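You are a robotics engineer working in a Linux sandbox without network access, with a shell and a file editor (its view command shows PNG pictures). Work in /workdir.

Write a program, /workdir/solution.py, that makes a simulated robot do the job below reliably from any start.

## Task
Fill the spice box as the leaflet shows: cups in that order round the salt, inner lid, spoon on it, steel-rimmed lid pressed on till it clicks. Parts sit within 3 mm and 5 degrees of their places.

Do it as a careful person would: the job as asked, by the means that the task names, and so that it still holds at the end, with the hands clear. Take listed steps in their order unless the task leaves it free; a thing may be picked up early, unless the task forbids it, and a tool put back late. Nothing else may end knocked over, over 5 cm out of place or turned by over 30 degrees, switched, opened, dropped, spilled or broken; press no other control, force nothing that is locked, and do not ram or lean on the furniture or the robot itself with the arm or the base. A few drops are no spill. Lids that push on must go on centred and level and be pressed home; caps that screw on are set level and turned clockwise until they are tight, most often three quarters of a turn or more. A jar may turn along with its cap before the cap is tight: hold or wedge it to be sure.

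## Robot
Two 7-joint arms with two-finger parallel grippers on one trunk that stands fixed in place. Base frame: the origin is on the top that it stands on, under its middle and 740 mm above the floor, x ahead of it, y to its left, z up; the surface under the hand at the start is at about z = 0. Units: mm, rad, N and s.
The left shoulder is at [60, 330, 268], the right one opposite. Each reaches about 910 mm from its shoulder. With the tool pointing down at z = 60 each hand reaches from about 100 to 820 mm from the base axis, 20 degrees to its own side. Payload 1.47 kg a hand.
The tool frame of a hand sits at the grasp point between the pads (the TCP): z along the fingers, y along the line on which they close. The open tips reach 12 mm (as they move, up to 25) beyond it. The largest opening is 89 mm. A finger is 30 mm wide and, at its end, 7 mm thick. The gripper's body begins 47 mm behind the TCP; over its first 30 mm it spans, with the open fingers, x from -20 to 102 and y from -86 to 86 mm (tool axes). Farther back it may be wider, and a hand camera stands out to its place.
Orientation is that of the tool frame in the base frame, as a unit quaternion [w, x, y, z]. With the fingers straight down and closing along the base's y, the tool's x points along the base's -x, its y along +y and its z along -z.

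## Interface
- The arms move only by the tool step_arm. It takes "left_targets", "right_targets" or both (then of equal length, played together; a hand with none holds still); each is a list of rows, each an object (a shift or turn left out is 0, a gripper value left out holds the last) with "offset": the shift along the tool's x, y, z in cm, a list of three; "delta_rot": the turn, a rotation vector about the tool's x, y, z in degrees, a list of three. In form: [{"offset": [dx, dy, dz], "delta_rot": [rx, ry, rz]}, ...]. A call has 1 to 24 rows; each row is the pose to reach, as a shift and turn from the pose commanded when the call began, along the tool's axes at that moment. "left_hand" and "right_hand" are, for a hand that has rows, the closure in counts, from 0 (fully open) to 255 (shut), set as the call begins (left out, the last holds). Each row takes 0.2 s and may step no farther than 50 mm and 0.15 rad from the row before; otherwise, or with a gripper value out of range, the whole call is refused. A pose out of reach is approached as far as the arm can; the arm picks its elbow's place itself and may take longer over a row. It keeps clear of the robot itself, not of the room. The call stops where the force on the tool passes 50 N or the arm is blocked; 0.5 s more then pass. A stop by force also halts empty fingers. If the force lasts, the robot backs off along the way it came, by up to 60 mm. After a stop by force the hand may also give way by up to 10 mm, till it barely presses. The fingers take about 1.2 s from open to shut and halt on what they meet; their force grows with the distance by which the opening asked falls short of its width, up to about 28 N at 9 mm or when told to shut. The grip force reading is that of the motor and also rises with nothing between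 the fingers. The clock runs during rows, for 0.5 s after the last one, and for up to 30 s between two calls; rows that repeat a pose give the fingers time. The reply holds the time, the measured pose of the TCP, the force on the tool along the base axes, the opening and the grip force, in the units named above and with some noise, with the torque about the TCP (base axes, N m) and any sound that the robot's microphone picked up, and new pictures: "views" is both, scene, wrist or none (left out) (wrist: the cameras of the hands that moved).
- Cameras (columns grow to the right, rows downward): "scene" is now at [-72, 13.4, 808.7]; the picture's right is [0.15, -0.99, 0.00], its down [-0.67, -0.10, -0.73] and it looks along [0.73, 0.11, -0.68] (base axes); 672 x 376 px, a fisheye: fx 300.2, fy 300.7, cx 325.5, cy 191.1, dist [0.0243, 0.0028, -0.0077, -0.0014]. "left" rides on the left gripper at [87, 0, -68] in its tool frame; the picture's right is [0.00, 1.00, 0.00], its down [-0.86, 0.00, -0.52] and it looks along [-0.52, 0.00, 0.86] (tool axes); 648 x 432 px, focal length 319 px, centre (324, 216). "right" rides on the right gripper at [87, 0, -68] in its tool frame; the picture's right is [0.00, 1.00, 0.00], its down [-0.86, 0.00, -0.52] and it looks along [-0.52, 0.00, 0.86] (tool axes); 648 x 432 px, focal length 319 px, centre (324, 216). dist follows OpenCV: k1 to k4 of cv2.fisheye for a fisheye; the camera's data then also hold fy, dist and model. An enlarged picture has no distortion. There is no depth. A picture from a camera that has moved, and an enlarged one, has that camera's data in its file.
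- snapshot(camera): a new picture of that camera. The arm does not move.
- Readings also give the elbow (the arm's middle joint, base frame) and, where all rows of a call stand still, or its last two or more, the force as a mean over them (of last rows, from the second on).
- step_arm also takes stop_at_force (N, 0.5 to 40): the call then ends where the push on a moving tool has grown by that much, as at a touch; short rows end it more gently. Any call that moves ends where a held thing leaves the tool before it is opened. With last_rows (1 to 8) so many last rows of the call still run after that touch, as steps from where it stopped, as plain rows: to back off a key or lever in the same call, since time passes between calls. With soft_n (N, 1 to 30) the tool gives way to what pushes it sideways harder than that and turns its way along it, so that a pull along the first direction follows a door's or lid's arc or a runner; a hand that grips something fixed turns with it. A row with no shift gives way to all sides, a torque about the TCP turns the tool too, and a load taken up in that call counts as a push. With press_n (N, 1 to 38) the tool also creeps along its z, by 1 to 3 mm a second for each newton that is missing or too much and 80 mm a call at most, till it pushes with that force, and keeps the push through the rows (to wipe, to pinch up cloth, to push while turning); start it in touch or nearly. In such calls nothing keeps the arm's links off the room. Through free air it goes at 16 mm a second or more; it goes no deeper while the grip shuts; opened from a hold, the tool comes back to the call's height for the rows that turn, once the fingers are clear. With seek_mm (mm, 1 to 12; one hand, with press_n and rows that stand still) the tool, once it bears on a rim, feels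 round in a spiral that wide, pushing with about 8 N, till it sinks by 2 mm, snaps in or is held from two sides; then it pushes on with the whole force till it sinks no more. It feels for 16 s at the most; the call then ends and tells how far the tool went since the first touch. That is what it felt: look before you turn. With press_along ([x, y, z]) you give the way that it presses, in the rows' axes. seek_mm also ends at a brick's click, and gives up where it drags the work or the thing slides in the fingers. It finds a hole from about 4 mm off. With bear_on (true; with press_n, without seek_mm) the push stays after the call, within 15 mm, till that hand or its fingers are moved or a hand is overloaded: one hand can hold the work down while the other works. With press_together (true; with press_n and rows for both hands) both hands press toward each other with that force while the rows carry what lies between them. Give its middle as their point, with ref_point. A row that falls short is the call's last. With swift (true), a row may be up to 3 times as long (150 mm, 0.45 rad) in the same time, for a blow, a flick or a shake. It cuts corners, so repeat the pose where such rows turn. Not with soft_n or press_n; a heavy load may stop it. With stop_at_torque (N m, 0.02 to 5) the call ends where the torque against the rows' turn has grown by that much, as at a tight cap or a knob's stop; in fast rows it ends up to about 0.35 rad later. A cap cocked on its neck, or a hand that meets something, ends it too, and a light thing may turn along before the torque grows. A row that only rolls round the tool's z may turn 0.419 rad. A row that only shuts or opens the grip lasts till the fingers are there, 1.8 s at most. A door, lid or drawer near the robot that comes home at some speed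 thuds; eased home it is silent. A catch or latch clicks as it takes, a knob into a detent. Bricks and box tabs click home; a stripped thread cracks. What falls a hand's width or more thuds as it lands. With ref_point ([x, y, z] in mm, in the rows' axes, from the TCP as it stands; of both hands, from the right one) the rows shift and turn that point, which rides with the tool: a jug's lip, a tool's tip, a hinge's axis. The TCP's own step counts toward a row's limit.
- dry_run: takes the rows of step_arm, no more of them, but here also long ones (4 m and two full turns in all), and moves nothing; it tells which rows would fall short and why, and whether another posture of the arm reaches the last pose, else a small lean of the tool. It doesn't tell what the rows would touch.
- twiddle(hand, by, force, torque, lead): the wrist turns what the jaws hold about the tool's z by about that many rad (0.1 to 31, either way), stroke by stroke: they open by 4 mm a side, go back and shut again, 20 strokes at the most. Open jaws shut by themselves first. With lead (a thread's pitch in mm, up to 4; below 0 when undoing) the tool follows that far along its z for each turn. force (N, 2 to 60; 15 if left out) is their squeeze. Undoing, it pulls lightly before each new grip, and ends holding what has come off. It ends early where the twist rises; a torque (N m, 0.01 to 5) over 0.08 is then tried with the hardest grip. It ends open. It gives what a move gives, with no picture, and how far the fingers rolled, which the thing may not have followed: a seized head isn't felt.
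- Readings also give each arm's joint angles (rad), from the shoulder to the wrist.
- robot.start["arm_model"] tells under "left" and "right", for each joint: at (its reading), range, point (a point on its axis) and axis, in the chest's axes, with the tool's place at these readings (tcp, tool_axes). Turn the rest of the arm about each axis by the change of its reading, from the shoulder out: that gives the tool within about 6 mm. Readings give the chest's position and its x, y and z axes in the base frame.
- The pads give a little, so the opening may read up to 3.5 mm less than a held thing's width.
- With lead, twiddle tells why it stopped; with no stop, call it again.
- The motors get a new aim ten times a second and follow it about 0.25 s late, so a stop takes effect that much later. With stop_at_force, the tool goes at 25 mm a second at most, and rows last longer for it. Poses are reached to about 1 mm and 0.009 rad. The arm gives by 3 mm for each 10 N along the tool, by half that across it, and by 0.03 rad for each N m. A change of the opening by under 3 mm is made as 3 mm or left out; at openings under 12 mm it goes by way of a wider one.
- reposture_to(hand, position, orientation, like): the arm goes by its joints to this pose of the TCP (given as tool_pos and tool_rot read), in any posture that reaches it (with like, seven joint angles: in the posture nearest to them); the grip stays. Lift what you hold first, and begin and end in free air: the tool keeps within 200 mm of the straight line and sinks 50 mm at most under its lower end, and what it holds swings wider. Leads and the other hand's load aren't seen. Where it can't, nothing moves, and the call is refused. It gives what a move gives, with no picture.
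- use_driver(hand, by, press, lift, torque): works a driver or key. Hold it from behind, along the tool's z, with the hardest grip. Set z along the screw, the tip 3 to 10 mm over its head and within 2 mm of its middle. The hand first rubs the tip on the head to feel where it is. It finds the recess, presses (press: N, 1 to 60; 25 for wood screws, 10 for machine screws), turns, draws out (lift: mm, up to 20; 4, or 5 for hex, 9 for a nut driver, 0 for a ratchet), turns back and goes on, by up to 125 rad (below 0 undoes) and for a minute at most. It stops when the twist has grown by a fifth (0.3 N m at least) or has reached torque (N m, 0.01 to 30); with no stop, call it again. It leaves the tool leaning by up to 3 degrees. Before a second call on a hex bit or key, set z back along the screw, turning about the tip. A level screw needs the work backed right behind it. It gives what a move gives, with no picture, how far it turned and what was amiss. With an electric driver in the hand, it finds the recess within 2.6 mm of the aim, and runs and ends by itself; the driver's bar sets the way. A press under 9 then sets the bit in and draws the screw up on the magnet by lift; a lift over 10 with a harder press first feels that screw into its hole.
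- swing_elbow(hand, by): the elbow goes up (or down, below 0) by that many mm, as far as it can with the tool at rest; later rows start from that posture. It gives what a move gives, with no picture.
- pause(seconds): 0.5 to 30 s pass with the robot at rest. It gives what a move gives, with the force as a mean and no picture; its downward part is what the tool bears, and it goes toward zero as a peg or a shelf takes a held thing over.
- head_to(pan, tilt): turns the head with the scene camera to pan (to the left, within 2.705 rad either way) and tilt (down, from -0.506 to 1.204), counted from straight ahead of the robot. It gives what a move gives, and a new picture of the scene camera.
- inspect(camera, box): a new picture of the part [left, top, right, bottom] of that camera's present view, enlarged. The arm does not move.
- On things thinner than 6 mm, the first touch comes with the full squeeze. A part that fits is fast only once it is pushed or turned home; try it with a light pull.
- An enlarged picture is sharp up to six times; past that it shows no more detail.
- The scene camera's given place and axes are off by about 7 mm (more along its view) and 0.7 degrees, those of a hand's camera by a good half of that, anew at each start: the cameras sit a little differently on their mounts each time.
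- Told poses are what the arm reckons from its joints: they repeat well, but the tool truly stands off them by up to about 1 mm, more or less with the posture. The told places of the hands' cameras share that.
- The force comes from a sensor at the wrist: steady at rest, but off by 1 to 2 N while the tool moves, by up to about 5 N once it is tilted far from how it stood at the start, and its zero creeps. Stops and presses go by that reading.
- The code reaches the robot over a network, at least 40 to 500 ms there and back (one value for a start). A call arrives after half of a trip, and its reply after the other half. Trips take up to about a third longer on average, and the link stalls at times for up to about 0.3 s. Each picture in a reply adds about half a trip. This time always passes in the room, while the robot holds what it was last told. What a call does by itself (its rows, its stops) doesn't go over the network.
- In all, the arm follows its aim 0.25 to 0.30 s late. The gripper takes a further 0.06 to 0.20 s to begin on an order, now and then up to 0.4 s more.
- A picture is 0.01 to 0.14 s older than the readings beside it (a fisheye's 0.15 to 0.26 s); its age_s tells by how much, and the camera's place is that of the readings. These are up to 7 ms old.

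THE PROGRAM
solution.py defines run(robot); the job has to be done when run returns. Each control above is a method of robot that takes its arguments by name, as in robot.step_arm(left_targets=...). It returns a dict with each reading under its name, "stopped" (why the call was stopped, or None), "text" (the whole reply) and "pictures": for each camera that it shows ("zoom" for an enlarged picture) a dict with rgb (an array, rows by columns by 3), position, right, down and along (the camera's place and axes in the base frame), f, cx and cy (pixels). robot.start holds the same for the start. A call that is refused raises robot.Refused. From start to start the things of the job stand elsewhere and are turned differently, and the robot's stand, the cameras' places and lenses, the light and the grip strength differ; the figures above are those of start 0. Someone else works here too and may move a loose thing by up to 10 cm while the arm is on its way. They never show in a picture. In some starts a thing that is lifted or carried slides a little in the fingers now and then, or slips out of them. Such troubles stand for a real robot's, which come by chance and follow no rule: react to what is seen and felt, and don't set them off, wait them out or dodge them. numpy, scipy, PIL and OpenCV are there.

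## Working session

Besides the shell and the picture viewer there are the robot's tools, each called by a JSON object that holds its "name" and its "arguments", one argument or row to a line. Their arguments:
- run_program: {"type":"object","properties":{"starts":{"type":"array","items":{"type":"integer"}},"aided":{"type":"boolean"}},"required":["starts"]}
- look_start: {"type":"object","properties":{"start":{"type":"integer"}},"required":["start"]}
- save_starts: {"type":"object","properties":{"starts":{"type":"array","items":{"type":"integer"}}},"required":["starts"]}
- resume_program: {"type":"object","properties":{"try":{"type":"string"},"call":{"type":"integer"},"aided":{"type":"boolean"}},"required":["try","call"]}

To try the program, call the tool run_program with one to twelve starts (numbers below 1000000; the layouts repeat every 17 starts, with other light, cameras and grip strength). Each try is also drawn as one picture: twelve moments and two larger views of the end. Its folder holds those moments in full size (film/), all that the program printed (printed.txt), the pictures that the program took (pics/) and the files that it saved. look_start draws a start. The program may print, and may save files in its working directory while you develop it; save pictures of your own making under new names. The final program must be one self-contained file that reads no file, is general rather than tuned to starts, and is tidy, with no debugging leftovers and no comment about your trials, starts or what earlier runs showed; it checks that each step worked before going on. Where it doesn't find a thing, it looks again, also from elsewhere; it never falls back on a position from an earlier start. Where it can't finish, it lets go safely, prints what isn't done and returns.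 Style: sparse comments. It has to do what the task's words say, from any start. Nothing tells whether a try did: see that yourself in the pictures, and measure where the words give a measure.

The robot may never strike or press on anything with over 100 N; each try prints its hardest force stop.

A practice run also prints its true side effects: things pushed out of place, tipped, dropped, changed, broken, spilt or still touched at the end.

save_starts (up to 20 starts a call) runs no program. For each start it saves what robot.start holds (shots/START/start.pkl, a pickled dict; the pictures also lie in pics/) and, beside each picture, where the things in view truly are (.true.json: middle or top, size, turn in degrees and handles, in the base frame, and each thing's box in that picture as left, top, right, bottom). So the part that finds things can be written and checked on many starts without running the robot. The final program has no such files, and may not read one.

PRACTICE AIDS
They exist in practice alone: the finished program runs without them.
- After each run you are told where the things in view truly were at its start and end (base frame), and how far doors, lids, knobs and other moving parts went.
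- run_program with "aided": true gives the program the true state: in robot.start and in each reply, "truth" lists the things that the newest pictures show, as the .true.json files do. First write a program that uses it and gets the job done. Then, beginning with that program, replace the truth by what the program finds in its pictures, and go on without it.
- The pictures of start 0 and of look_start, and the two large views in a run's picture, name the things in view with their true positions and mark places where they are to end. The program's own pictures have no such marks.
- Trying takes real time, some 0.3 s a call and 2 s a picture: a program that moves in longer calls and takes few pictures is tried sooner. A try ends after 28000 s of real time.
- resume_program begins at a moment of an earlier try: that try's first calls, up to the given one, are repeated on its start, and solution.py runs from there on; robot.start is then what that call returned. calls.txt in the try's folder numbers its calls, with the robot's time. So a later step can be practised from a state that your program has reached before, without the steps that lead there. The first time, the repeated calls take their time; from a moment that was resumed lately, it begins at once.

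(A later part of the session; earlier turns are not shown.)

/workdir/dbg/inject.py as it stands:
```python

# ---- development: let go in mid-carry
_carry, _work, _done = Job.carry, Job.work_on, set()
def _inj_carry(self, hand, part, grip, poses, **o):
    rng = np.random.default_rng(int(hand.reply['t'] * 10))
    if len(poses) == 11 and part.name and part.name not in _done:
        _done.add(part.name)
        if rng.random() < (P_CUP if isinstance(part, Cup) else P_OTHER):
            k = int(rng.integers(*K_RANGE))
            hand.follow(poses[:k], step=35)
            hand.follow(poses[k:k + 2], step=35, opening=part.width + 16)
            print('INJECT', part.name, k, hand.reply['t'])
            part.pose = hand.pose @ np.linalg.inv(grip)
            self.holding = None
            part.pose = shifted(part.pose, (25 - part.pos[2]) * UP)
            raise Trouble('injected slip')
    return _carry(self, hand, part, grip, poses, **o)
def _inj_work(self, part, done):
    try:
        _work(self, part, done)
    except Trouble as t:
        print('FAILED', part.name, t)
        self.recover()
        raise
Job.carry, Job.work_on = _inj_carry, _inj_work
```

```bash
cd /workdir && ls && wc -l src/*.py && cat build.sh inj.sh
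```

```text
backup_016.py
backup_017.py
base.py
bench.pkl
boxfit.pkl
build.sh
colours.pkl
dbg
dev.py
ed.py
exp1.py
fitbox.py
inj.sh
lg.py
lids.pkl
m.py
mkbench.py
mount0.pkl
mount1.pkl
mount11.pkl
mount12.pkl
mount13.pkl
mount15.pkl
mount16.pkl
mount2.pkl
mount3.pkl
mount33.pkl
mount4.pkl
mount50.pkl
mount6.pkl
mount7.pkl
mount9.pkl
o1.txt
pics
pl.sh
runs
shots
solution.py
spoons.pkl
src
src_019
start0
t1.py
t10.py
t11.py
t12.py
t13.py
t14.py
t15.py
t16.py
t17.py
t18.py
t19.py
t2.py
t20.py
t21.py
t22.py
t23.py
t24.py
t25.py
t26.py
t27.py
t28.py
t29.py
t3.py
t30.py
t31.py
t32.py
t33.py
t34.py
t35.py
t36.py
t37.py
t38.py
t4.py
t5.py
t6.py
t7.py
t8.py
t9.py
tab.py
test_k.py
util.py
v.png
viz.py
  119 src/a_head.py
   84 src/b_arm.py
  208 src/c_view.py
   83 src/d_things.py
  374 src/e_parts.py
   72 src/f_hand.py
   71 src/g_room.py
   63 src/h_plan.py
  529 src/i_job.py
 1603 total
#!/bin/bash
cd /workdir
if [ "$1" = final ]; then cat src/*.py | grep -v '#DBG' > solution.py; else cat src/*.py dbg/rec.py > solution.py; fi
wc -l solution.py
#!/bin/bash
cd /workdir; ./build.sh; echo "P_CUP, P_OTHER, K_RANGE = $1, $2, ($3, $4)" >> solution.py; cat dbg/inject.py >> solution.py
```

```bash
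cd /workdir && cat src/a_head.py src/d_things.py src/e_parts.py
```

```text
"""Fill the spice box: nine cups, inner lid, spoon, outer lid. Lengths in mm, angles in degrees."""
import copy
import itertools
from collections import namedtuple
from functools import partial

import cv2
import numpy as np
from scipy.ndimage import gaussian_filter, gaussian_filter1d, map_coordinates, maximum_filter
from scipy.optimize import least_squares, linear_sum_assignment
from scipy.spatial.transform import Rotation

# The leaflet's order, each spice with its well (eighths of a turn from straight ahead; 8 is the middle) and its look:
# the logarithms of red over green, green over blue, green and graininess.
SPICES = {
    'salt': (8, [0.01, 0.03, 5.27, -4.41]),
    'urad dal': (3, [0.07, 0.17, 5.08, -3.10]),
    'chilli powder': (2, [0.90, 0.10, 3.96, -4.20]),
    'mustard seed': (1, [0.07, 0.01, 3.92, -3.91]),
    'turmeric': (0, [0.32, 1.13, 4.84, -4.24]),
    'coriander seed': (7, [0.19, 0.39, 4.59, -2.67]),
    'cardamom': (6, [-0.15, 0.61, 4.63, -2.99]),
    'red lentil': (5, [0.62, 0.50, 4.49, -3.13]),
    'cumin seed': (4, [0.23, 0.27, 4.23, -3.14]),
}
SPOON_OFFSET, SPOON_WELL = 50.3, 4

UP = np.array([0.0, 0.0, 1.0])
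TABLE_MIDDLE, TABLE_HALF = np.array([370.0, 0.0]), np.array([340.0, 720.0])
LEVELS = (-12, -6, 0, 6, 12)  # apparent heights before a camera is calibrated
CAMERA, CAMERA_PITCH = np.array([87.0, 0.0, -68.0]), 31.1
COLUMN, KEEP_OFF, MAST = 56.0, 87.0, 62.0
HOVER, HIGH = 160.0, 330.0

# The parts' sizes; heights count from a part's own foot.
BOARD = 12.0
BOX_RADIUS, BOX_INSIDE, BOX_HEIGHT, TRAY, SEAT = 102.9, 99.7, 50.0, 18.0, 4.0
WELL_RING, WELL_RADIUS = 67.5, 20.8
LID_SHEET, LID_SEAT = 3.0, 40.0
LEAFLET_HALF, LEAFLET_DEPTH, LEAFLET_HEIGHT = 210.0, 193.0, 265.0
CUP_HEIGHT, CUP_HOLD, FILL_DEPTH, RIM_HALF = 34.0, 12.0, 8.7, 0.55

# Doubts in a fit: three shifts and three turns.
UPRIGHT, LEVEL, SEATED = [10, 10, 8, 0.2, 0.2, 1], [10, 10, 6, 1, 1, 12], [10, 10, 1, 1, 1, 10]
RESTING, INVERTED, FREE = [10, 10, 2, 10, 10, 12], [10, 10, 3, 8, 8, 1], [10, 10, 8, 12, 12, 12]


class Trouble(Exception):
    """A step did not work out."""


def unit(v):
    return v / np.maximum(np.linalg.norm(v, axis=-1, keepdims=True), 1e-12)


def heading(angle):
    a = np.radians(angle)
    return np.stack([np.cos(a), np.sin(a), 0 * a], -1)


def bearing(v):
    return np.degrees(np.arctan2(v[..., 1], v[..., 0]))


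def wrap(angle, period=360.0):
    return (angle + period / 2) % period - period / 2


def turn(vector):
    return Rotation.from_rotvec(vector, degrees=True).as_matrix()


def turn_of(rot):
    return Rotation.from_matrix(rot).as_rotvec(degrees=True)


def between(a, b):
    return np.degrees(np.arccos(np.clip(np.sum(unit(a) * unit(b), -1), -1, 1)))


def flat(v):
    return np.linalg.norm(np.asarray(v)[..., :2], axis=-1)


def frame(pos, rot=np.eye(3)):
    pose = np.zeros(np.broadcast_shapes(np.shape(pos)[:-1], np.shape(rot)[:-2]) + (4, 4))
    pose[..., :3, :3], pose[..., :3, 3], pose[..., 3, 3] = rot, pos, 1
    return pose


def shifted(pose, by):
    return frame(by) @ pose


def apply(pose, points):
    return points @ np.swapaxes(pose[..., :3, :3], -1, -2) + pose[..., None, :3, 3]


def tool_frame(side, pitch=0.0):
    """Fingers down and the camera toward `side`; a positive pitch lifts the camera's side."""
    x = heading(side)
    return np.column_stack([x, np.cross(-UP, x), -UP]) @ turn([0, pitch, 0])


def side_of(pose):
    return bearing(pose[..., :3, 1]) + 90


def turned(pose, about, angles):
    """A pose turned about the vertical through a point."""
    return frame(about, turn(np.multiply.outer(angles, UP))) @ shifted(pose, -about)


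def backed(pose, by):
    return shifted(pose, -np.asarray(by)[..., None] * pose[..., :3, 2])


def rim_radius(big):
    return 21.5 + 6.0 * big


# ---------------------------------------------------------------- the box

def wells(box):
    """Middles of the eight wells of the ring and of the salt's, at the tray's level; box is x, y, foot, turn."""
    out = heading(box[3] + 45 * np.arange(8))
    return np.r_[WELL_RING * out, [[0, 0, 0]]] + box[:3] + TRAY * UP


def box_curves(box, view, filled=()):
    """The rim's far side, the edges of the empty wells and the rims of the cups in the others."""
    eye, top = view.eye, box[:3] + BOX_HEIGHT * UP
    rim = circle(top, BOX_RADIUS, 144)
    far = np.sum(unit(rim[:, :3] - eye) * unit(rim[:, :3] - top), 1) > 0.08
    curves, kinds = [rim], [np.zeros(144)]
    tops = wells(box) + (SEAT + CUP_HEIGHT - TRAY) * UP
    for k, well in enumerate(wells(box)):
        big = k == 8
        curves.append(circle(tops[k], rim_radius(big), 32) if k in filled
                      else circle(well, WELL_RADIUS + 6 * big, 32))
        kinds.append(np.full(32, RIM_HALF if k in filled else 0))
    inner = np.vstack(curves[1:])[:, :3]
    open_to_sky = flat(view.onto(inner, top[2]) - top) < BOX_RADIUS - 3
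    for k in filled:
        behind = flat(view.onto(inner, tops[k, 2]) - tops[k]) < rim_radius(k == 8) + 2
        open_to_sky &= ~behind | (np.arange(len(inner)) // 32 == k)
    return np.vstack(curves), np.concatenate(kinds), np.r_[far, open_to_sky]


def fit_box(view, box, filled=(), reach=2.5, lift=0.3):
    reaches = [r for r in (7, 5, 3.5, 2.5) if r <= reach] + [1.5, 1.0]
    box = fit([view], lambda x, view: box_curves(x, view, filled), box, [20, 20, lift, 10], reaches)
    seen = support(view, *box_curves(box, view, filled))
    return min(agreement(seen, slice(144), 0.2), agreement(seen, slice(144, None), 0.2)), box


def find_box(view, filled=(), near=None, levels=(0,)):
    """The box in a view, as (quality, box). `near` is a former box: the search and the turn keep close to it."""
    middle, half = (TABLE_MIDDLE, TABLE_HALF) if near is None else (near[:2], 240)
    places = []
    for level in levels:
        plan = Plan(view, BOARD + BOX_HEIGHT + level, middle, half, 2.0)
        anchor = np.r_[middle, plan.z]
        score = plan.match(circle(anchor, BOX_RADIUS, 240), anchor, 0.5)
        places += [(value, at, BOARD + level) for value, at in plan.peaks(score, 0.15, 12)[:3]]
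    best = 0.0, None
    for _, at, foot in sorted(places, key=lambda p: -p[0])[:8]:
        tray = Plan(view, foot + TRAY, at, 125, 1.0, 1.3)
        guesses = []
        for angle in np.arange(-22.5, 22.5, 3) + (0 if near is None else near[3]):
            curve, _, facing = box_curves(np.r_[at[:2], foot, angle], view, filled)
            facing[:144] = False
            value, place = tray.best(tray.match(curve[facing], at, 0.4) * (flat(tray.grid - at) < 10))
            guesses.append((value, np.r_[place[:2], foot, angle]))
        guess = max(guesses, key=lambda g: g[0])[1]
        best = max(best, fit_box(view, guess, filled, 3.5, 3.0 if len(levels) > 1 else 0.5), key=lambda f: f[0])
        if best[0] > 0.6:
            break
    return best


def calibrate(views, box):
    """Fits a camera's mounting error to several views of the empty box; gives (quality, box)."""
    mount = views[0].mount
    found = [find_box(view, near=box, levels=LEVELS) for view in views]
    marks = [(view, view.project(wells(b))) for view, (quality, b) in zip(views, found) if quality > 0.5]
    if len(marks) < 3:
        return 0.0, box
    start, spread = np.r_[box[[0, 1, 3]], np.zeros(6)], np.array([50, 50, 20, 4, 4, 6, 0.4, 0.4, 0.4])

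    def unpack(x):
        mount[:] = x[3:]
        return np.r_[x[:2], BOARD, x[2]]

    def misfit(x):
        places = wells(unpack(x))
        return np.concatenate([(view.project(places) - uv).ravel() / 2 for view, uv in marks] + [(x - start) / spread])

    views = [view for view, _ in marks]
    x = least_squares(misfit, start).x
    box = unpack(fit(views, lambda x, view: box_curves(unpack(x), view), x, spread / 4, [2.5, 1.5, 1.0, 1.0]))
    return min(agreement(support(view, *box_curves(box, view))) for view in views), box


# ---------------------------------------------------------------- loose parts

def cone(eye, upper, lower, count):
    """Upper circle, lower circle and flanks of a round body given by two (radius, height), and where its wall shows."""
    (r1, z1), (r0, z0) = upper, lower
    circles = np.vstack([circle(z1 * UP, r1, count), circle(z0 * UP, r0, count // 2)])
    taper = (r1 - r0) / (z1 - z0)
    cos = (r1 + taper * (eye[2] - z1)) / max(flat(eye), 1e-6)
    a, b = heading(bearing(eye) + np.degrees(np.arccos(np.clip(cos, -1, 1))) * np.array([1, -1]))
    flanks = [segment(r0 * a + z0 * UP, r1 * a + z1 * UP, count // 4), segment(r1 * b + z1 * UP, r0 * b + z0 * UP, count // 4)]
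    sight = unit(eye - circles[:, :3])
    wall = (np.sum((np.cross(circles[:, 3:], UP) - taper * UP) * sight, 1) > 0)
    end_on = abs(np.sum(circles[:, 3:] * sight, 1)) > 0.9
    return np.vstack([circles] + flanks), np.r_[wall, np.full(count // 2, cos < 0.75)], np.r_[end_on, np.zeros(count // 2, bool)]


def tilted(tilt, step=360):
    return [turn(tilt * heading(a)) for a in range(0, 360, step)]


class Part:
    """A loose part. Its pose has z along its axis; curves() gives its edges in its own frame, the telling ones first."""
    name = None
    pose = None
    quality = 0.0
    held = boxed = False
    cell, reach = 1.0, 2.5
    enough = 0.5
    view = None
    detours, missed = 0, ()
    raised, drop = 0.0, 0.0  # how far above a floor it may lie, and from how high it may be let go
    skim = 0.0  # by how much the fingertips may seem to reach into what the part lies on
    slack = 3.0

    @property
    def pos(self):
        return self.pose[:3, 3]

    @property
    def tilt(self):
        return between(self.pose[:3, 2], UP)

    @property
    def lying(self):
        return bool(self.pose[2, 2] < 0.5)

    @property
    def inverted(self):
        return bool(self.pose[2, 2] < -0.7)

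    @property
    def lowest(self):
        return apply(self.pose, self.outline())[:, 2].min()

    def at(self, pose):
        other = copy.copy(self)
        other.pose = pose
        return other

    def edges(self, pose, view):
        curve, kind, facing = self.curves((view.eye - pose[:3, 3]) @ pose[:3, :3])
        return np.hstack([apply(pose, curve[:, :3]), curve[:, 3:] @ pose[:3, :3].T]), kind, facing

    def steering(self, count):
        return np.ones(count, bool)

    def fitted(self, views, spread, reach=2.5, axes=np.eye(3)):
        """A copy moved onto the edges in the views; `spread` is the doubt in its shift and turn along the axes."""
        def pose(x):
            return frame(self.pos + axes @ x[:3], turn(axes @ x[3:]) @ self.pose[:3, :3])

        def model(x, view):
            curve, kind, facing = self.edges(pose(x), view)
            return curve, kind, facing & self.steering(len(curve))

        x = fit(views, model, np.zeros(6), spread, [r for r in (6, 4, 2.5) if r <= reach] + [1.5, 1.0])
        found = self.at(pose(x))
        found.quality = min(found.rate(support(view, *self.edges(found.pose, view))) for view in views)
        return found

    def in_hand(self, view, axes):
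        """The best fit of a held part, which may have slid between the pads."""
        found = []
        for slide in itertools.product((0, -4, 4), (0,), (0, 4, 8)):
            guess = self.at(shifted(self.pose, axes @ slide))
            guess.held = True
            found.append(guess.fitted([view], self.play, 4, axes))
        return max(found, key=lambda part: part.quality - 0.025 * np.linalg.norm(part.pos - self.pos))

    def search(self, view, near, within, floors=(0, BOARD)):
        """The best match within some distance of a point, over the ways in which the part may rest."""
        def merit(part):
            return part.quality + 0.05 * (part.tilt < 1.5) - 0.05 * (36 < part.tilt < 70) - max(floors[0] - 2 - part.lowest, 0) / 40

        anchor = view.onto(near, floors[-1] + 13)
        plan = Plan(view, anchor[2], anchor, within + 1.2 * self.radius + 25, self.cell)
        inside = flat(plan.grid - anchor) < within
        found = []
        if self.pose is not None and flat(view.onto(self.pos, anchor[2]) - anchor) < within:
            found.append(self.fitted([view], FREE, 4))
        for stances, spread in self.stances():
            for floor in floors:
                scored = []
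                for part, rot in stances:
                    height = floor + self.raised - (part.outline() @ rot[2]).min()
                    curve, _, facing = part.edges(frame(view.onto(anchor, height), rot), view)
                    value, place = plan.best(plan.match(curve[facing], anchor) * inside)
                    scored.append((value, part.at(frame(view.onto(place, height), rot))))
                found += [guess.fitted([view], spread, self.reach) for _, guess in sorted(scored, key=lambda s: -s[0])[:3]]
            if max(map(merit, found)) > 0.88:
                return max(found, key=merit)
        found += [guess.fitted([view], FREE) for guess in max(found, key=merit).lookalikes(view)]
        return max(found, key=merit)

    def lookalikes(self, view):
        """Other poses that show much the same edges: nearer and farther ones."""
        return [self.at(shifted(self.pose, by * unit(view.eye - self.pos))) for by in (-7, 7, 14)]

    def pinches(self, rots, point, depth):
        """Tool poses in the part's frame with the fingertips `depth` past a point."""
        return frame(point - rots[:, :, 2] * (tip_reach(self.width) - depth), rots)

    def span(self, grip):
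        return self.width

    def asides(self):
        """How it may be left on a bare spot, as (cost, number of grips to try, tilts at which it is let go)."""
        return []


class Cup(Part):
    """Its frame lies halfway up its axis."""
    colour = None
    cell = 0.8
    enough = 0.66
    play, entry = [3, 0.5, 3, 1, 4, 1], 18

    def __init__(self, big=None):
        self.big = big
        self.radius = rim_radius(big is not False) + RIM_HALF
        self.width = 2 * self.radius

    @property
    def rim(self):
        return self.pos + CUP_HEIGHT / 2 * self.pose[:3, 2]

    def curves(self, eye):
        radius, top = rim_radius(self.big), CUP_HEIGHT / 2
        mouth = eye[2] - top > 0.1 * np.linalg.norm(eye)
        foot = (radius - 4.2, -top) if between(eye, -UP) < 50 else (radius - 3.4, -16.3)
        ends = ((radius, top), (radius - 2.6, -15.0)) if mouth else ((radius + 0.45, top + 0.7), foot)
        body, facing, end_on = cone(eye, *ends, 64)
        facing[:64] |= mouth
        facing[64:96] |= eye[2] < -top
        fill = circle((top - FILL_DEPTH) * UP, radius - 1.15, 32)
        through = fill[:, :3] + (eye - fill[:, :3]) * FILL_DEPTH / max(eye[2] - top + FILL_DEPTH, 1)
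        kind = np.r_[np.full(64, RIM_HALF * mouth), np.zeros(96)]
        return np.vstack([body, fill]), kind, np.r_[facing & ~end_on, mouth & (flat(through) < radius - 1.5)]

    def steering(self, count):
        return (self.lying or self.held) | (np.arange(count) < 64)

    def rate(self, seen):
        if self.inverted:
            return 0.6 * agreement(seen, slice(64, 96), 0.6) + 0.4 * agreement(seen)
        if self.lying:
            return agreement(seen)
        return 0.7 * agreement(seen, slice(64), 0.6) + 0.3 * agreement(seen, slice(64, None), 0.1)

    def stances(self):
        cups = [Cup(False), Cup(True)] if self.big is None else [self]
        groups = ((tilted(0), UPRIGHT), (tilted(7, 60) + tilted(16, 30) + tilted(27, 20), FREE), (tilted(84, 12), RESTING), (tilted(180), INVERTED))
        return [(list(itertools.product(cups, rots)), spread) for rots, spread in groups]

    def lookalikes(self, view):
        """A rim on its own also allows the pose that is mirrored about the line of sight."""
        rot = turn(180 * unit(view.eye - self.rim)) @ self.pose[:3, :3]
        return super().lookalikes(view) + [self.at(frame(self.rim - CUP_HEIGHT / 2 * rot[:, 2], rot))] * (not self.lying)

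    def spots(self, view):
        """Places with edges that run in all directions, away from pale things."""
        plan = Plan(view, 25, TABLE_MIDDLE, TABLE_HALF, 2.0)
        gy, gx = np.gradient(cv2.GaussianBlur(np.log(plan.rgb + 12), (0, 0), 0.8), axis=(0, 1))
        c, s, power = (gx * gx - gy * gy).sum(2), (2 * gx * gy).sum(2), (gx * gx + gy * gy).sum(2)
        c, s, power = (plan.mean(layer / (power + 0.004), 28) for layer in (c, s, power))
        score = gaussian_filter(power - np.hypot(c, s), 3) * (plan.mean(plan.pale, 64) < 0.55) * plan.clear
        return [at for _, at in plan.peaks(score, 0.42, 20)]

    def grips(self):
        """By the rim, straight or pitched about the line on which the fingers close; and their costs.

        A cup that has fallen over can also be taken by its waist or its foot, or between its ends."""
        top, up = CUP_HEIGHT / 2, bearing(self.pose[2, :3])
        if self.inverted:
            ways = list(itertools.product(range(0, 360, 15), (155, -155, 145, -145, 135, -135, 180), (-5,)))
        elif self.lying:
            holds = [(pitch, top) for pitch in range(36, 61, 6)] + list(itertools.product(range(72, 135, 6), (4, -9)))
            ways = [(up + 90 + 90 * way, way * pitch, height) for way in (1, -1) for pitch, height in holds]
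        else:
            pitches = (0, -12, 12, -24, 24, -34) + ((34, -44, 44, -56) if self.tilt > 12 else ())
            ways = [(side, pitch, top) for side in range(0, 360, 15) for pitch in pitches]
        _, pitches, heights = np.array(ways).T
        rots = np.array([tool_frame(side, pitch) for side, pitch, _ in ways])
        grips = self.pinches(rots, heights[:, None] * UP, 9.0 if self.lying else CUP_HOLD)
        costs = np.minimum(abs(pitches), 60) / 15 + (heights < 0)
        if self.lying and not self.inverted:
            ends = [(tool_frame(up + 180 + lean, 90) @ turn([0, 0, roll]), side) for lean in (0, -12, 12, -24, 24)
                    for roll in (90, -90) for side in (1, -1)]
            rots = np.array([rot for rot, _ in ends])
            points = np.array([side * (self.radius - 13) * rot[:, 0] for rot, side in ends])
            grips, costs = np.r_[grips, self.pinches(rots, points, 4)], np.r_[costs, np.full(len(ends), 9)]
        return grips, costs

    def span(self, grip):
        return CUP_HEIGHT if abs(grip[2, 1]) > 0.7 else self.width

    def asides(self):
        """From a small tilt it drops onto its foot, from a large one onto its side."""
        ways = [(5 + 8 * self.detours, 14, (0, 12, 24)), (10 + 16 * self.detours, 10, (83, 95, 107)), (60, 6, (180,))]
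        return ways[:1 + self.lying + self.inverted]

    def posts(self):
        lean = flat(self.pose[:3, 2])
        return [[*self.pos[:2], self.radius + 8 * np.sqrt(lean), self.rim[2] + self.radius * lean]]

    def outline(self):
        top = CUP_HEIGHT / 2 * UP
        return np.vstack([circle(top, self.radius, 12), circle(-top, self.radius - 3.5, 12)])[:, :3]

    def colour_in(self, view):
        """Hue, brightness and graininess of the filling, if enough of it shows past the rim."""
        eye = (view.eye - self.pos) @ self.pose[:3, :3] - (CUP_HEIGHT / 2 - FILL_DEPTH) * UP
        if self.lying or between(eye, UP) > 52:
            return None
        steps = np.arange(-10, 10.1, 0.5)
        grid = np.stack(np.meshgrid(steps, steps, [CUP_HEIGHT / 2 - FILL_DEPTH]), -1)[:, :, 0]
        grid[..., :2] -= FILL_DEPTH / 2 * eye[:2] / eye[2]
        image = np.log(sample(view.smooth, view.project(apply(self.pose, grid))) + 6)
        red, green, blue = np.median(image, axis=(0, 1))
        grain = gaussian_filter(image.mean(2), 1.5) - gaussian_filter(image.mean(2), 5)
        return np.array([red - green, green - blue, green, np.log(np.median(abs(grain)) + 0.004)])


class Lid(Part):
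    """Its frame lies in the middle of its foot."""
    cell, reach = 1.5, 4

    def curves(self, eye):
        knob, facing, _ = cone(eye, *self.knob, 32)
        facing[:32] = ~facing[:32]
        rings = [circle(height * UP, radius, 96) for radius, height, _ in self.rings]
        kind = np.r_[np.ones(len(knob)), np.repeat([r[2] for r in self.rings], 96)]
        return np.vstack([knob] + rings), kind, np.r_[facing, np.ones(96 * len(rings), bool)]

    def steering(self, count):
        return np.arange(count) < 160

    def rate(self, seen):
        return np.sqrt(agreement(seen, slice(64), 0.15) * agreement(seen, slice(64, 160)))

    def stances(self):
        leaning = tilted(6, 45) + tilted(12, 36) + tilted(18, 24) + tilted(24, 20) + tilted(30, 20)
        return [([(self, rot) for rot in rots], spread) for rots, spread in ((tilted(0), LEVEL), (leaning, FREE))]

    def spots(self, view):
        """Dark grey dots of the knob's size, first those in the middle of a large circle."""
        plan = Plan(view, BOARD + 0.8 * self.height, TABLE_MIDDLE, TABLE_HALF, 2.0)
        red, _, blue = np.log(plan.rgb.transpose(2, 0, 1) + 12)
        dot, tint = plan.mean(blue, self.width / 3), abs(plan.mean(red - blue, self.width / 3))
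        steps = np.rint(heading(np.arange(0, 360, 30))[:, :2] * self.width / plan.cell).astype(int)
        around = np.sort([np.roll(dot, step, (0, 1)) for step in steps], 0)[1]
        knob = (around - dot - tint) * (plan.mean(plan.clear, self.width) > 0.99)
        anchor = np.r_[view.eye[:2], plan.z]
        ring = maximum_filter(plan.match(circle(anchor, self.rings[-1][0], 240), anchor, 0.5), 15)
        score = (knob > 0.03) * (ring + 0.2 * np.tanh(knob / 0.2))
        return [at - 0.8 * self.height * UP for _, at in plan.peaks(score, 0.05, 30)[:6]]

    def grips(self):
        rots = np.array([tool_frame(side) for side in range(0, 360, 20)])
        return self.pinches(rots, self.height * UP, self.depth), np.zeros(len(rots))

    def posts(self):
        x, y, z = self.pos
        edge = self.rings[0][1] + 1 + self.radius * flat(self.pose[:3, 2])
        return [[x, y, self.radius, z + edge], [x, y, self.width / 2, z + self.height]]

    def outline(self):
        return circle(0, self.radius, 24)[:, :3]


class InnerLid(Lid):
    name, radius, width, height, depth = 'inner lid', 98.5, 18.0, 21.0, 14.0
    play, entry = [3, 0.5, 3, 0.5, 1, 0.5], 18
    knob, rings = ((9.0, 19.6), (8.0, 4.5)), [(98.5, 8.0, 0)]

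    def rate(self, seen):
        """The clear sheet hardly shows against the box, only the knob."""
        covering = self.boxed and self.pos[2] < 70 and self.tilt < 6
        return max(super().rate(seen), 0.8 * covering * agreement(seen, slice(64), 0.15))


class OuterLid(Lid):
    name, radius, width, height, depth = 'steel-rimmed lid', 107.0, 28.3, 48.0, 18.0
    play, entry = [3, 0.7, 3, 1, 2, 1], 14
    knob, rings = ((14.0, 45.2), (13.2, 28.0)), [(94.0, 24.8, 1), (105.0, 24.5, -1)]


class Spoon(Part):
    """Its frame lies in the middle of its underside, x toward the bowl."""
    name, radius, width, height = 'spoon', 41.0, 9.0, 11.0
    entry, skim, slack, raised, drop = 10, 13.0, 2.0, 4.0, 12.0
    bowl = np.array([29.0, 0, 0])

    def curves(self, eye):
        """The outlines of the bowl and the handle, then the bowl's floor, which tells which side is up."""
        bowl, outside, _ = cone(eye - self.bowl, (11.8, 10.5), (10.0, 0.0), 32)
        outside[:48] ^= np.repeat([eye[2] > self.height, eye[2] < 0], [32, 16])
        outside[:48] &= bowl[:48, 0] > -9
        out = unit(np.cross([1, 0, 0], eye))
        a, b = 2 * UP + np.outer([1, -1], 1.1 * out + [0, 3.3, 0.6] * np.tanh(8 * out))
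        tail, neck = np.array([[-41.3, 0, 0], [17, 0, 0]])
        handle = [segment(a + neck, a + tail, 18), segment(a + tail, b + tail, 12), segment(b + tail, b + neck, 18)]
        floor = circle(1.3 * UP, 8.9, 24) if eye[2] > 0 else circle(0, 10.0, 24)
        through = floor[:, :3] + (eye - self.bowl - floor[:, :3]) * 9 / max(eye[2], 1)
        sight = flat(through) < 10.3 if eye[2] > 0 else np.full(24, between(eye, -UP) < 60)
        shift = np.r_[self.bowl, 0, 0, 0]
        return np.vstack([bowl + shift, *handle, floor + shift]), np.zeros(136), np.r_[outside, np.ones(48, bool), sight]

    def steering(self, count):
        return np.arange(count) < 112

    def rate(self, seen):
        return np.dot([0.4, 0.4, 0.2], [agreement(seen, slice(a, b), 0.25) for a, b in ((0, 64), (64, 112), (112, 136))])

    def stances(self):
        groups = (([np.eye(3)], LEVEL), ([turn([0, -6, 0]) @ turn([roll, 0, 0]) for roll in (82, -82, 180)], RESTING))
        return [([(self, turn(a * UP) @ rot) for rot in rots for a in range(0, 360, 8)], spread) for rots, spread in groups]

    def in_hand(self, view, axes):
        """The fingers hide too much of it; it is measured once it lies on the lid."""
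        return self

    def spots(self, view):
        """Middles of long brass-coloured patches."""
        plan = Plan(view, 25, TABLE_MIDDLE, TABLE_HALF, 1.5)
        red, green, blue = plan.rgb.transpose(2, 0, 1) + 6
        brass = (green > 1.5 * blue) & (red > green) & (red < 1.6 * green) & (plan.clear > 0)
        outlines = cv2.findContours(brass.astype(np.uint8), cv2.RETR_EXTERNAL, cv2.CHAIN_APPROX_NONE)[0]
        boxes = [cv2.minAreaRect(outline)[:2] for outline in outlines]
        return [plan.place(at) for at, size in boxes if 50 < max(size) * plan.cell < 140]

    def grips(self):
        """By the handle's edges; one that lies on its side by the bowl."""
        rots = np.array([tool_frame(0), tool_frame(180)])
        if self.inverted:
            grips = [self.pinches(turn([0, pitch, 0]) @ rots, [-8, 0, -5], 0) for pitch in (132, 126)]
        elif self.lying:
            roll = -90 * np.sign(self.pose[2, 1])
            grips = [self.pinches(turn([roll, 0, 0]) @ rots, self.bowl + [x, 0, self.height / 2], 2) for x in (3, 11)]
        else:
            grips = [self.pinches(rots, [x, 0, 0], depth) for x, depth in ((0, 1.5), (-14, 0.5), (-28, 0.5))]
        return np.concatenate(grips), np.ravel([[2 * k, 2 * k + 1] for k in range(len(grips))])

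    def asides(self):
        return [(0, 4, (72, 80) if self.inverted else (50, 58))] * self.lying

    def posts(self):
        return [[x, y, 14, z + self.height] for x, y, z in apply(self.pose, np.outer([-1, 0, 1], self.bowl))]

    def outline(self):
        return np.vstack([circle(self.bowl, 10.3, 8)[:, :3], circle(self.bowl + self.height * UP, 12, 8)[:, :3],
                          [[-41, -4.5, 0], [-41, 4.5, 0]]])
```

```bash
cd /workdir && cat src/f_hand.py src/g_room.py src/h_plan.py
```

```text
# ---------------------------------------------------------------- hands

def finger_solids(opening):
    """Corners of the fingers and their links, in the tool's frame."""
    tip, gap = tip_reach(opening), opening / 2
    finger = [[x, gap + y, z] for x in (-16, 16) for y, z in ((-1, tip + 1), (8, tip + 1), (15, tip - 12), (15, tip - 42), (-1, tip - 42))]
    link = [[x, y, z] for x in (-15, 15) for y, z in ((gap - 2, tip - 36), (gap + 26, tip - 36), (gap + 42, -50), (10, -55))]
    return [np.array(solid) * [1, side, 1] for solid in (finger, link) for side in (1, -1)]


class Hand:
    def __init__(self, robot, name):
        self.robot, self.name = robot, name
        start = robot.start
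        self.kin = Kinematics(start['arm_model'][name], np.array(start['chest position']), start['chest axes'])
        self.mount = np.zeros(6)
        self.clicked = False
        self.read(start)

    def read(self, reply):
        w, x, y, z = reply[self.name + '_tool_rot']
        self.pose = frame(reply[self.name + '_tool_pos'], Rotation.from_quat([x, y, z, w]).as_matrix())
        self.q = np.array(reply[self.name + '_joint angles'])
        self.width = reply[self.name + '_grip_width']
        self.reply = reply
        self.clicked |= any(line.startswith('heard') and ('snap' in line or 'click' in line)
                            for line in reply.get('text', '').splitlines())
        return reply

    def rows(self, poses):
        local = np.linalg.inv(self.pose) @ poses
        return {self.name + '_targets': [{'offset': (p[:3, 3] / 10).tolist(), 'delta_rot': turn_of(p[:3, :3]).tolist()}
                                         for p in local]}

    def reaches(self, poses):
        return 'fall short' not in self.robot.dry_run(**self.rows(poses))['text']

    def follow(self, poses, step=45.0, opening=None, **options):
        """Goes through the poses in straight lines; gives the reason if it was stopped."""
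        dense, last = [], self.pose
        for pose in poses:
            shift, spin = pose[:3, 3] - last[:3, 3], turn_of(pose[:3, :3] @ last[:3, :3].T)
            count = int(max(np.linalg.norm(shift) / step, np.linalg.norm(spin) / 7.5)) + 1
            dense += [frame(last[:3, 3] + t * shift, turn(t * spin) @ last[:3, :3]) for t in np.arange(1, count + 1) / count]
            last = pose
        if opening is not None:
            options[self.name + '_hand'] = int(np.clip((88.7 - opening) / 0.349, 0, 255))
        for part in np.array_split(np.array(dense), (len(dense) + 21) // 22):
            if self.read(self.robot.step_arm(**self.rows(part), **options))['stopped']:
                return self.reply['stopped']

    def grip(self, opening):
        self.follow([self.pose], opening=opening)

    def jump(self, pose, like):
        x, y, z, w = Rotation.from_matrix(pose[:3, :3]).as_quat().tolist()
        self.read(self.robot.reposture_to(hand=self.name, position=pose[:3, 3].tolist(), orientation=[w, x, y, z],
                                          like=like.tolist()))

    def view(self, picture):
        return View(picture, self.mount, [apply(self.pose, solid) for solid in finger_solids(self.width)])

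    def look(self):
        return self.view(self.robot.snapshot(camera=self.name)['pictures'][self.name])

    def zoom(self, view, point, radius):
        half = np.clip(radius * view.scale(point), view.size[1] / 12, view.size[1] / 2) * view.size / view.size[1]
        middle = np.clip(view.project(point), half, view.size - half)
        box = np.rint(np.r_[middle - half, middle + half]).astype(int).tolist()
        return self.view(self.robot.inspect(camera=self.name, box=box)['pictures']['zoom'])


# ---------------------------------------------------------------- the table

def tool_outline(opening):
    """Points on the fingers, the gripper's body, its camera and the wrist."""
    finger = finger_solids(opening)
    body = [[x, side * y, z] for side in (1, -1) for x, y, z in
            ((102, 22, -52), (102, 22, -85), (60, 30, -50), (-38, 30, -100), (0, 50, -130), (-50, 0, -200), (50, 0, -200),
             (0, 50, -220), (0, opening / 2 + 8, tip_reach(opening) + 1))]
    return np.vstack(finger + [body])


class Room:
    """Where things stand. Until the leaflet is found, all the air that it could fill counts as taken."""

    def __init__(self, shoulders):
        self.fixed = [[*shoulder[:2], COLUMN, 330] for shoulder in shoulders] + [[0, 0, MAST, 900]]
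        self.box = self.leaflet = None
        self.parts, self.free = [], np.zeros((0, 3))

    def map_out(self, views):
        """Finds the leaflet's front edge and the bare parts of the board."""
        plans = [Plan(view, 5, TABLE_MIDDLE, TABLE_HALF, 4.0) for view in views]
        seen = np.maximum(sum(plan.clear for plan in plans), 1)
        pale = sum((2 * plan.pale - 1) * plan.clear for plan in plans) / seen
        blue = sum((plan.rgb[..., 2] > 1.25 * plan.rgb[..., 0]) * plan.clear for plan in plans) / seen
        offsets = 4.0 * np.stack(np.meshgrid(*[np.arange(-70, 71)] * 2, [0]), -1)[:, :, 0]
        found = []
        for angle in range(-30, 31, 3):
            deep, wide = offsets @ heading(angle), abs(offsets @ heading(angle + 90))
            kernel = (abs(deep) < 30) * (wide < 260) * np.where((deep > 0) & (wide < LEAFLET_HALF), 1.0, -1.0)
            score = cv2.filter2D(pale, -1, kernel / abs(kernel).sum(), borderType=cv2.BORDER_CONSTANT)
            found.append(plans[0].best(score) + (angle,))
        value, at, angle = max(found, key=lambda f: f[0])
        print('leaflet', round(value, 2), at, angle)  #DBG
        if value > 0.4:
            self.leaflet = frame(at * [1, 1, 0], turn(angle * UP))
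        bare = cv2.distanceTransform((blue > 0.8).astype(np.uint8), cv2.DIST_L2, 3) * 4 > 45
        self.free = plans[0].grid[::5, ::5][bare[::5, ::5]] * [1, 1, 0] + BOARD * UP

    def leaflet_gap(self, points):
        if self.leaflet is None:
            return points[..., 2] - LEAFLET_HEIGHT
        deep, wide, high = np.moveaxis(apply(np.linalg.inv(self.leaflet), points), -1, 0)
        face = (high * LEAFLET_DEPTH - deep * LEAFLET_HEIGHT) / np.hypot(LEAFLET_DEPTH, LEAFLET_HEIGHT)
        return np.max([face, abs(wide) - LEAFLET_HALF - 10, high - LEAFLET_HEIGHT], 0) - 5

    def gap(self, points, without=None, floor=0.0):
        """The least distance from each set of points to anything but one part."""
        posts = self.fixed + [post for part in self.parts if part is not without for post in part.posts()]
        gaps = [self.leaflet_gap(points), 3 * (points[..., 2] - floor)]
        if self.box is not None:
            posts = posts + [[*self.box[:2], BOX_RADIUS, self.box[2] + TRAY]]
            out = flat(points - self.box[:3])
            gaps.append(np.max([BOX_INSIDE - out, out - BOX_RADIUS - 3, points[..., 2] - self.box[2] - BOX_HEIGHT], 0))
        gaps += [np.maximum(flat(points - [x, y, 0]) - radius, points[..., 2] - top) for x, y, radius, top in posts]
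        return np.min(gaps, 0).min(-1)

    def free_spots(self, part):
        """A few bare places near a part, with room all round."""
        room = self.gap(self.free[:, None] + UP, part, -1e3) if len(self.free) else np.zeros(0)
        spots = self.free[room > 0]
        posts = np.array(self.fixed + [[*self.box[:2], BOX_RADIUS, 0]]
                         + [post for other in self.parts if other is not part for post in other.posts()])
        room = (flat(spots[:, None] - posts[:, :3]) - posts[:, 2]).min(1)
        chosen = []
        for k in np.argsort(flat(spots - part.pos) / 8 - np.minimum(room, 85)):
            if room[k] > 45 and all(flat(spots[k] - other) > 60 for other in chosen):
                chosen.append(spots[k])
        return chosen[:5]


# ---------------------------------------------------------------- planning

Move = namedtuple('Move', 'cost hand posture hover grasp path place setting')
CARRY = 80.0  # height of a carried part's underside


def over(setting, place, part):
    """The tool pose above a setting from which the part is lowered."""
    return shifted(setting, (CARRY - apply(place, part.outline())[..., 2].min(-1))[..., None] * UP)


def holds(room, hands, part):
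    """Ways to take a part, as (cost, hand, posture, hover, grasp), the easiest of each arm and wrist posture."""
    grips, costs = part.grips()
    grasps = part.pose @ grips
    lean = between(grasps[:, :3, 2], -UP)
    hovers = backed(grasps, np.maximum(HOVER - grasps[:, 2, 3], 90) / np.cos(np.radians(np.minimum(lean, 60))))
    outline = tool_outline(part.width + 20)
    gap = np.min([room.gap(apply(backed(grasps, by), outline), part) for by in (part.skim, 20, 50)]
                 + [room.gap(apply(hovers, outline), part)], 0)
    keep = (gap > 2) & (lean < 56)
    for missed in part.missed:
        costs = costs + 5 * (flat(grasps[:, :3, 3] - missed[:3, 3]) < 7) * (abs(grasps[:, :3, 1] @ missed[:3, 1]) > 0.9)
    costs = (costs + lean / 30 + np.clip(1 - gap / 16, 0, 1) * 4)[keep]
    grasps, hovers = grasps[keep], hovers[keep]
    for hand, flipped in itertools.product(hands, (False, True)):
        if not keep.any() or flat(part.pos - hand.kin.shoulder) > (260 if flipped else 850):
            continue
        crowded = sum(np.interp(flat(part.pos - other.kin.shoulder), [180, 190, 220, 240], [15, 3, 3, 0])
                      for other in hands if other is not hand)
        low, down = hand.kin.postures(grasps, flipped)
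        high, up = hand.kin.solve(hovers, low)
        cost = costs + hand.kin.strain(low) + hand.kin.strain(high) / 2 + flat(part.pos - hand.kin.shoulder) / 500 + crowded
        yield hand, [(cost[k], high[k], hovers[k], grasps[k]) for k in np.argsort(cost) if down[k] and up[k]]


def moves(room, hand, options, count, part, settings):
    """Whole moves that follow from the first few useful ways to take a part; settings(grip) lists (cost, place, tool pose)."""
    paired = ((option, list(settings(np.linalg.inv(part.pose) @ option[3]))) for option in options)
    rows = [(cost + extra, posture, hover, grasp, place, setting, long_way)
            for (cost, posture, hover, grasp), ends in itertools.islice(filter(lambda pair: pair[1], paired), count)
            for extra, place, setting in ends for long_way in (0, 1)]
    if not rows:
        return []
    cost, postures, hovers, grasps, places, ends, long_way = map(np.array, zip(*rows))
    lifted = backed(grasps, max(CARRY - part.lowest, 25) / -grasps[:, 2, 2])
    paths = np.concatenate([lifted[:, None], hand.kin.arcs(lifted, over(ends, places, part), long_way)], 1)
    q, alive, worst = postures.copy(), np.arange(len(rows)), np.zeros(len(rows))
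    for poses in [*paths.swapaxes(0, 1), ends]:
        q[alive], ok = hand.kin.solve(poses[alive], q[alive], 12)
        alive = alive[ok]
        if not len(alive):
            return []
        worst[alive] = np.maximum(worst[alive], hand.kin.strain(q[alive]))
    cost += worst + hand.kin.strain(q) / 2 + abs(q - postures)[:, 6] / 6
    found = []
    for k in alive[np.argsort(cost[alive])][:40]:
        held = np.vstack([tool_outline(part.width), apply(np.linalg.inv(grasps[k]) @ part.pose, part.outline())])
        if room.gap(apply(paths[k], held), part).min() > 4:
            found.append(Move(cost[k], hand, postures[k], hovers[k], grasps[k], paths[k], places[k], ends[k]))
    return found
```

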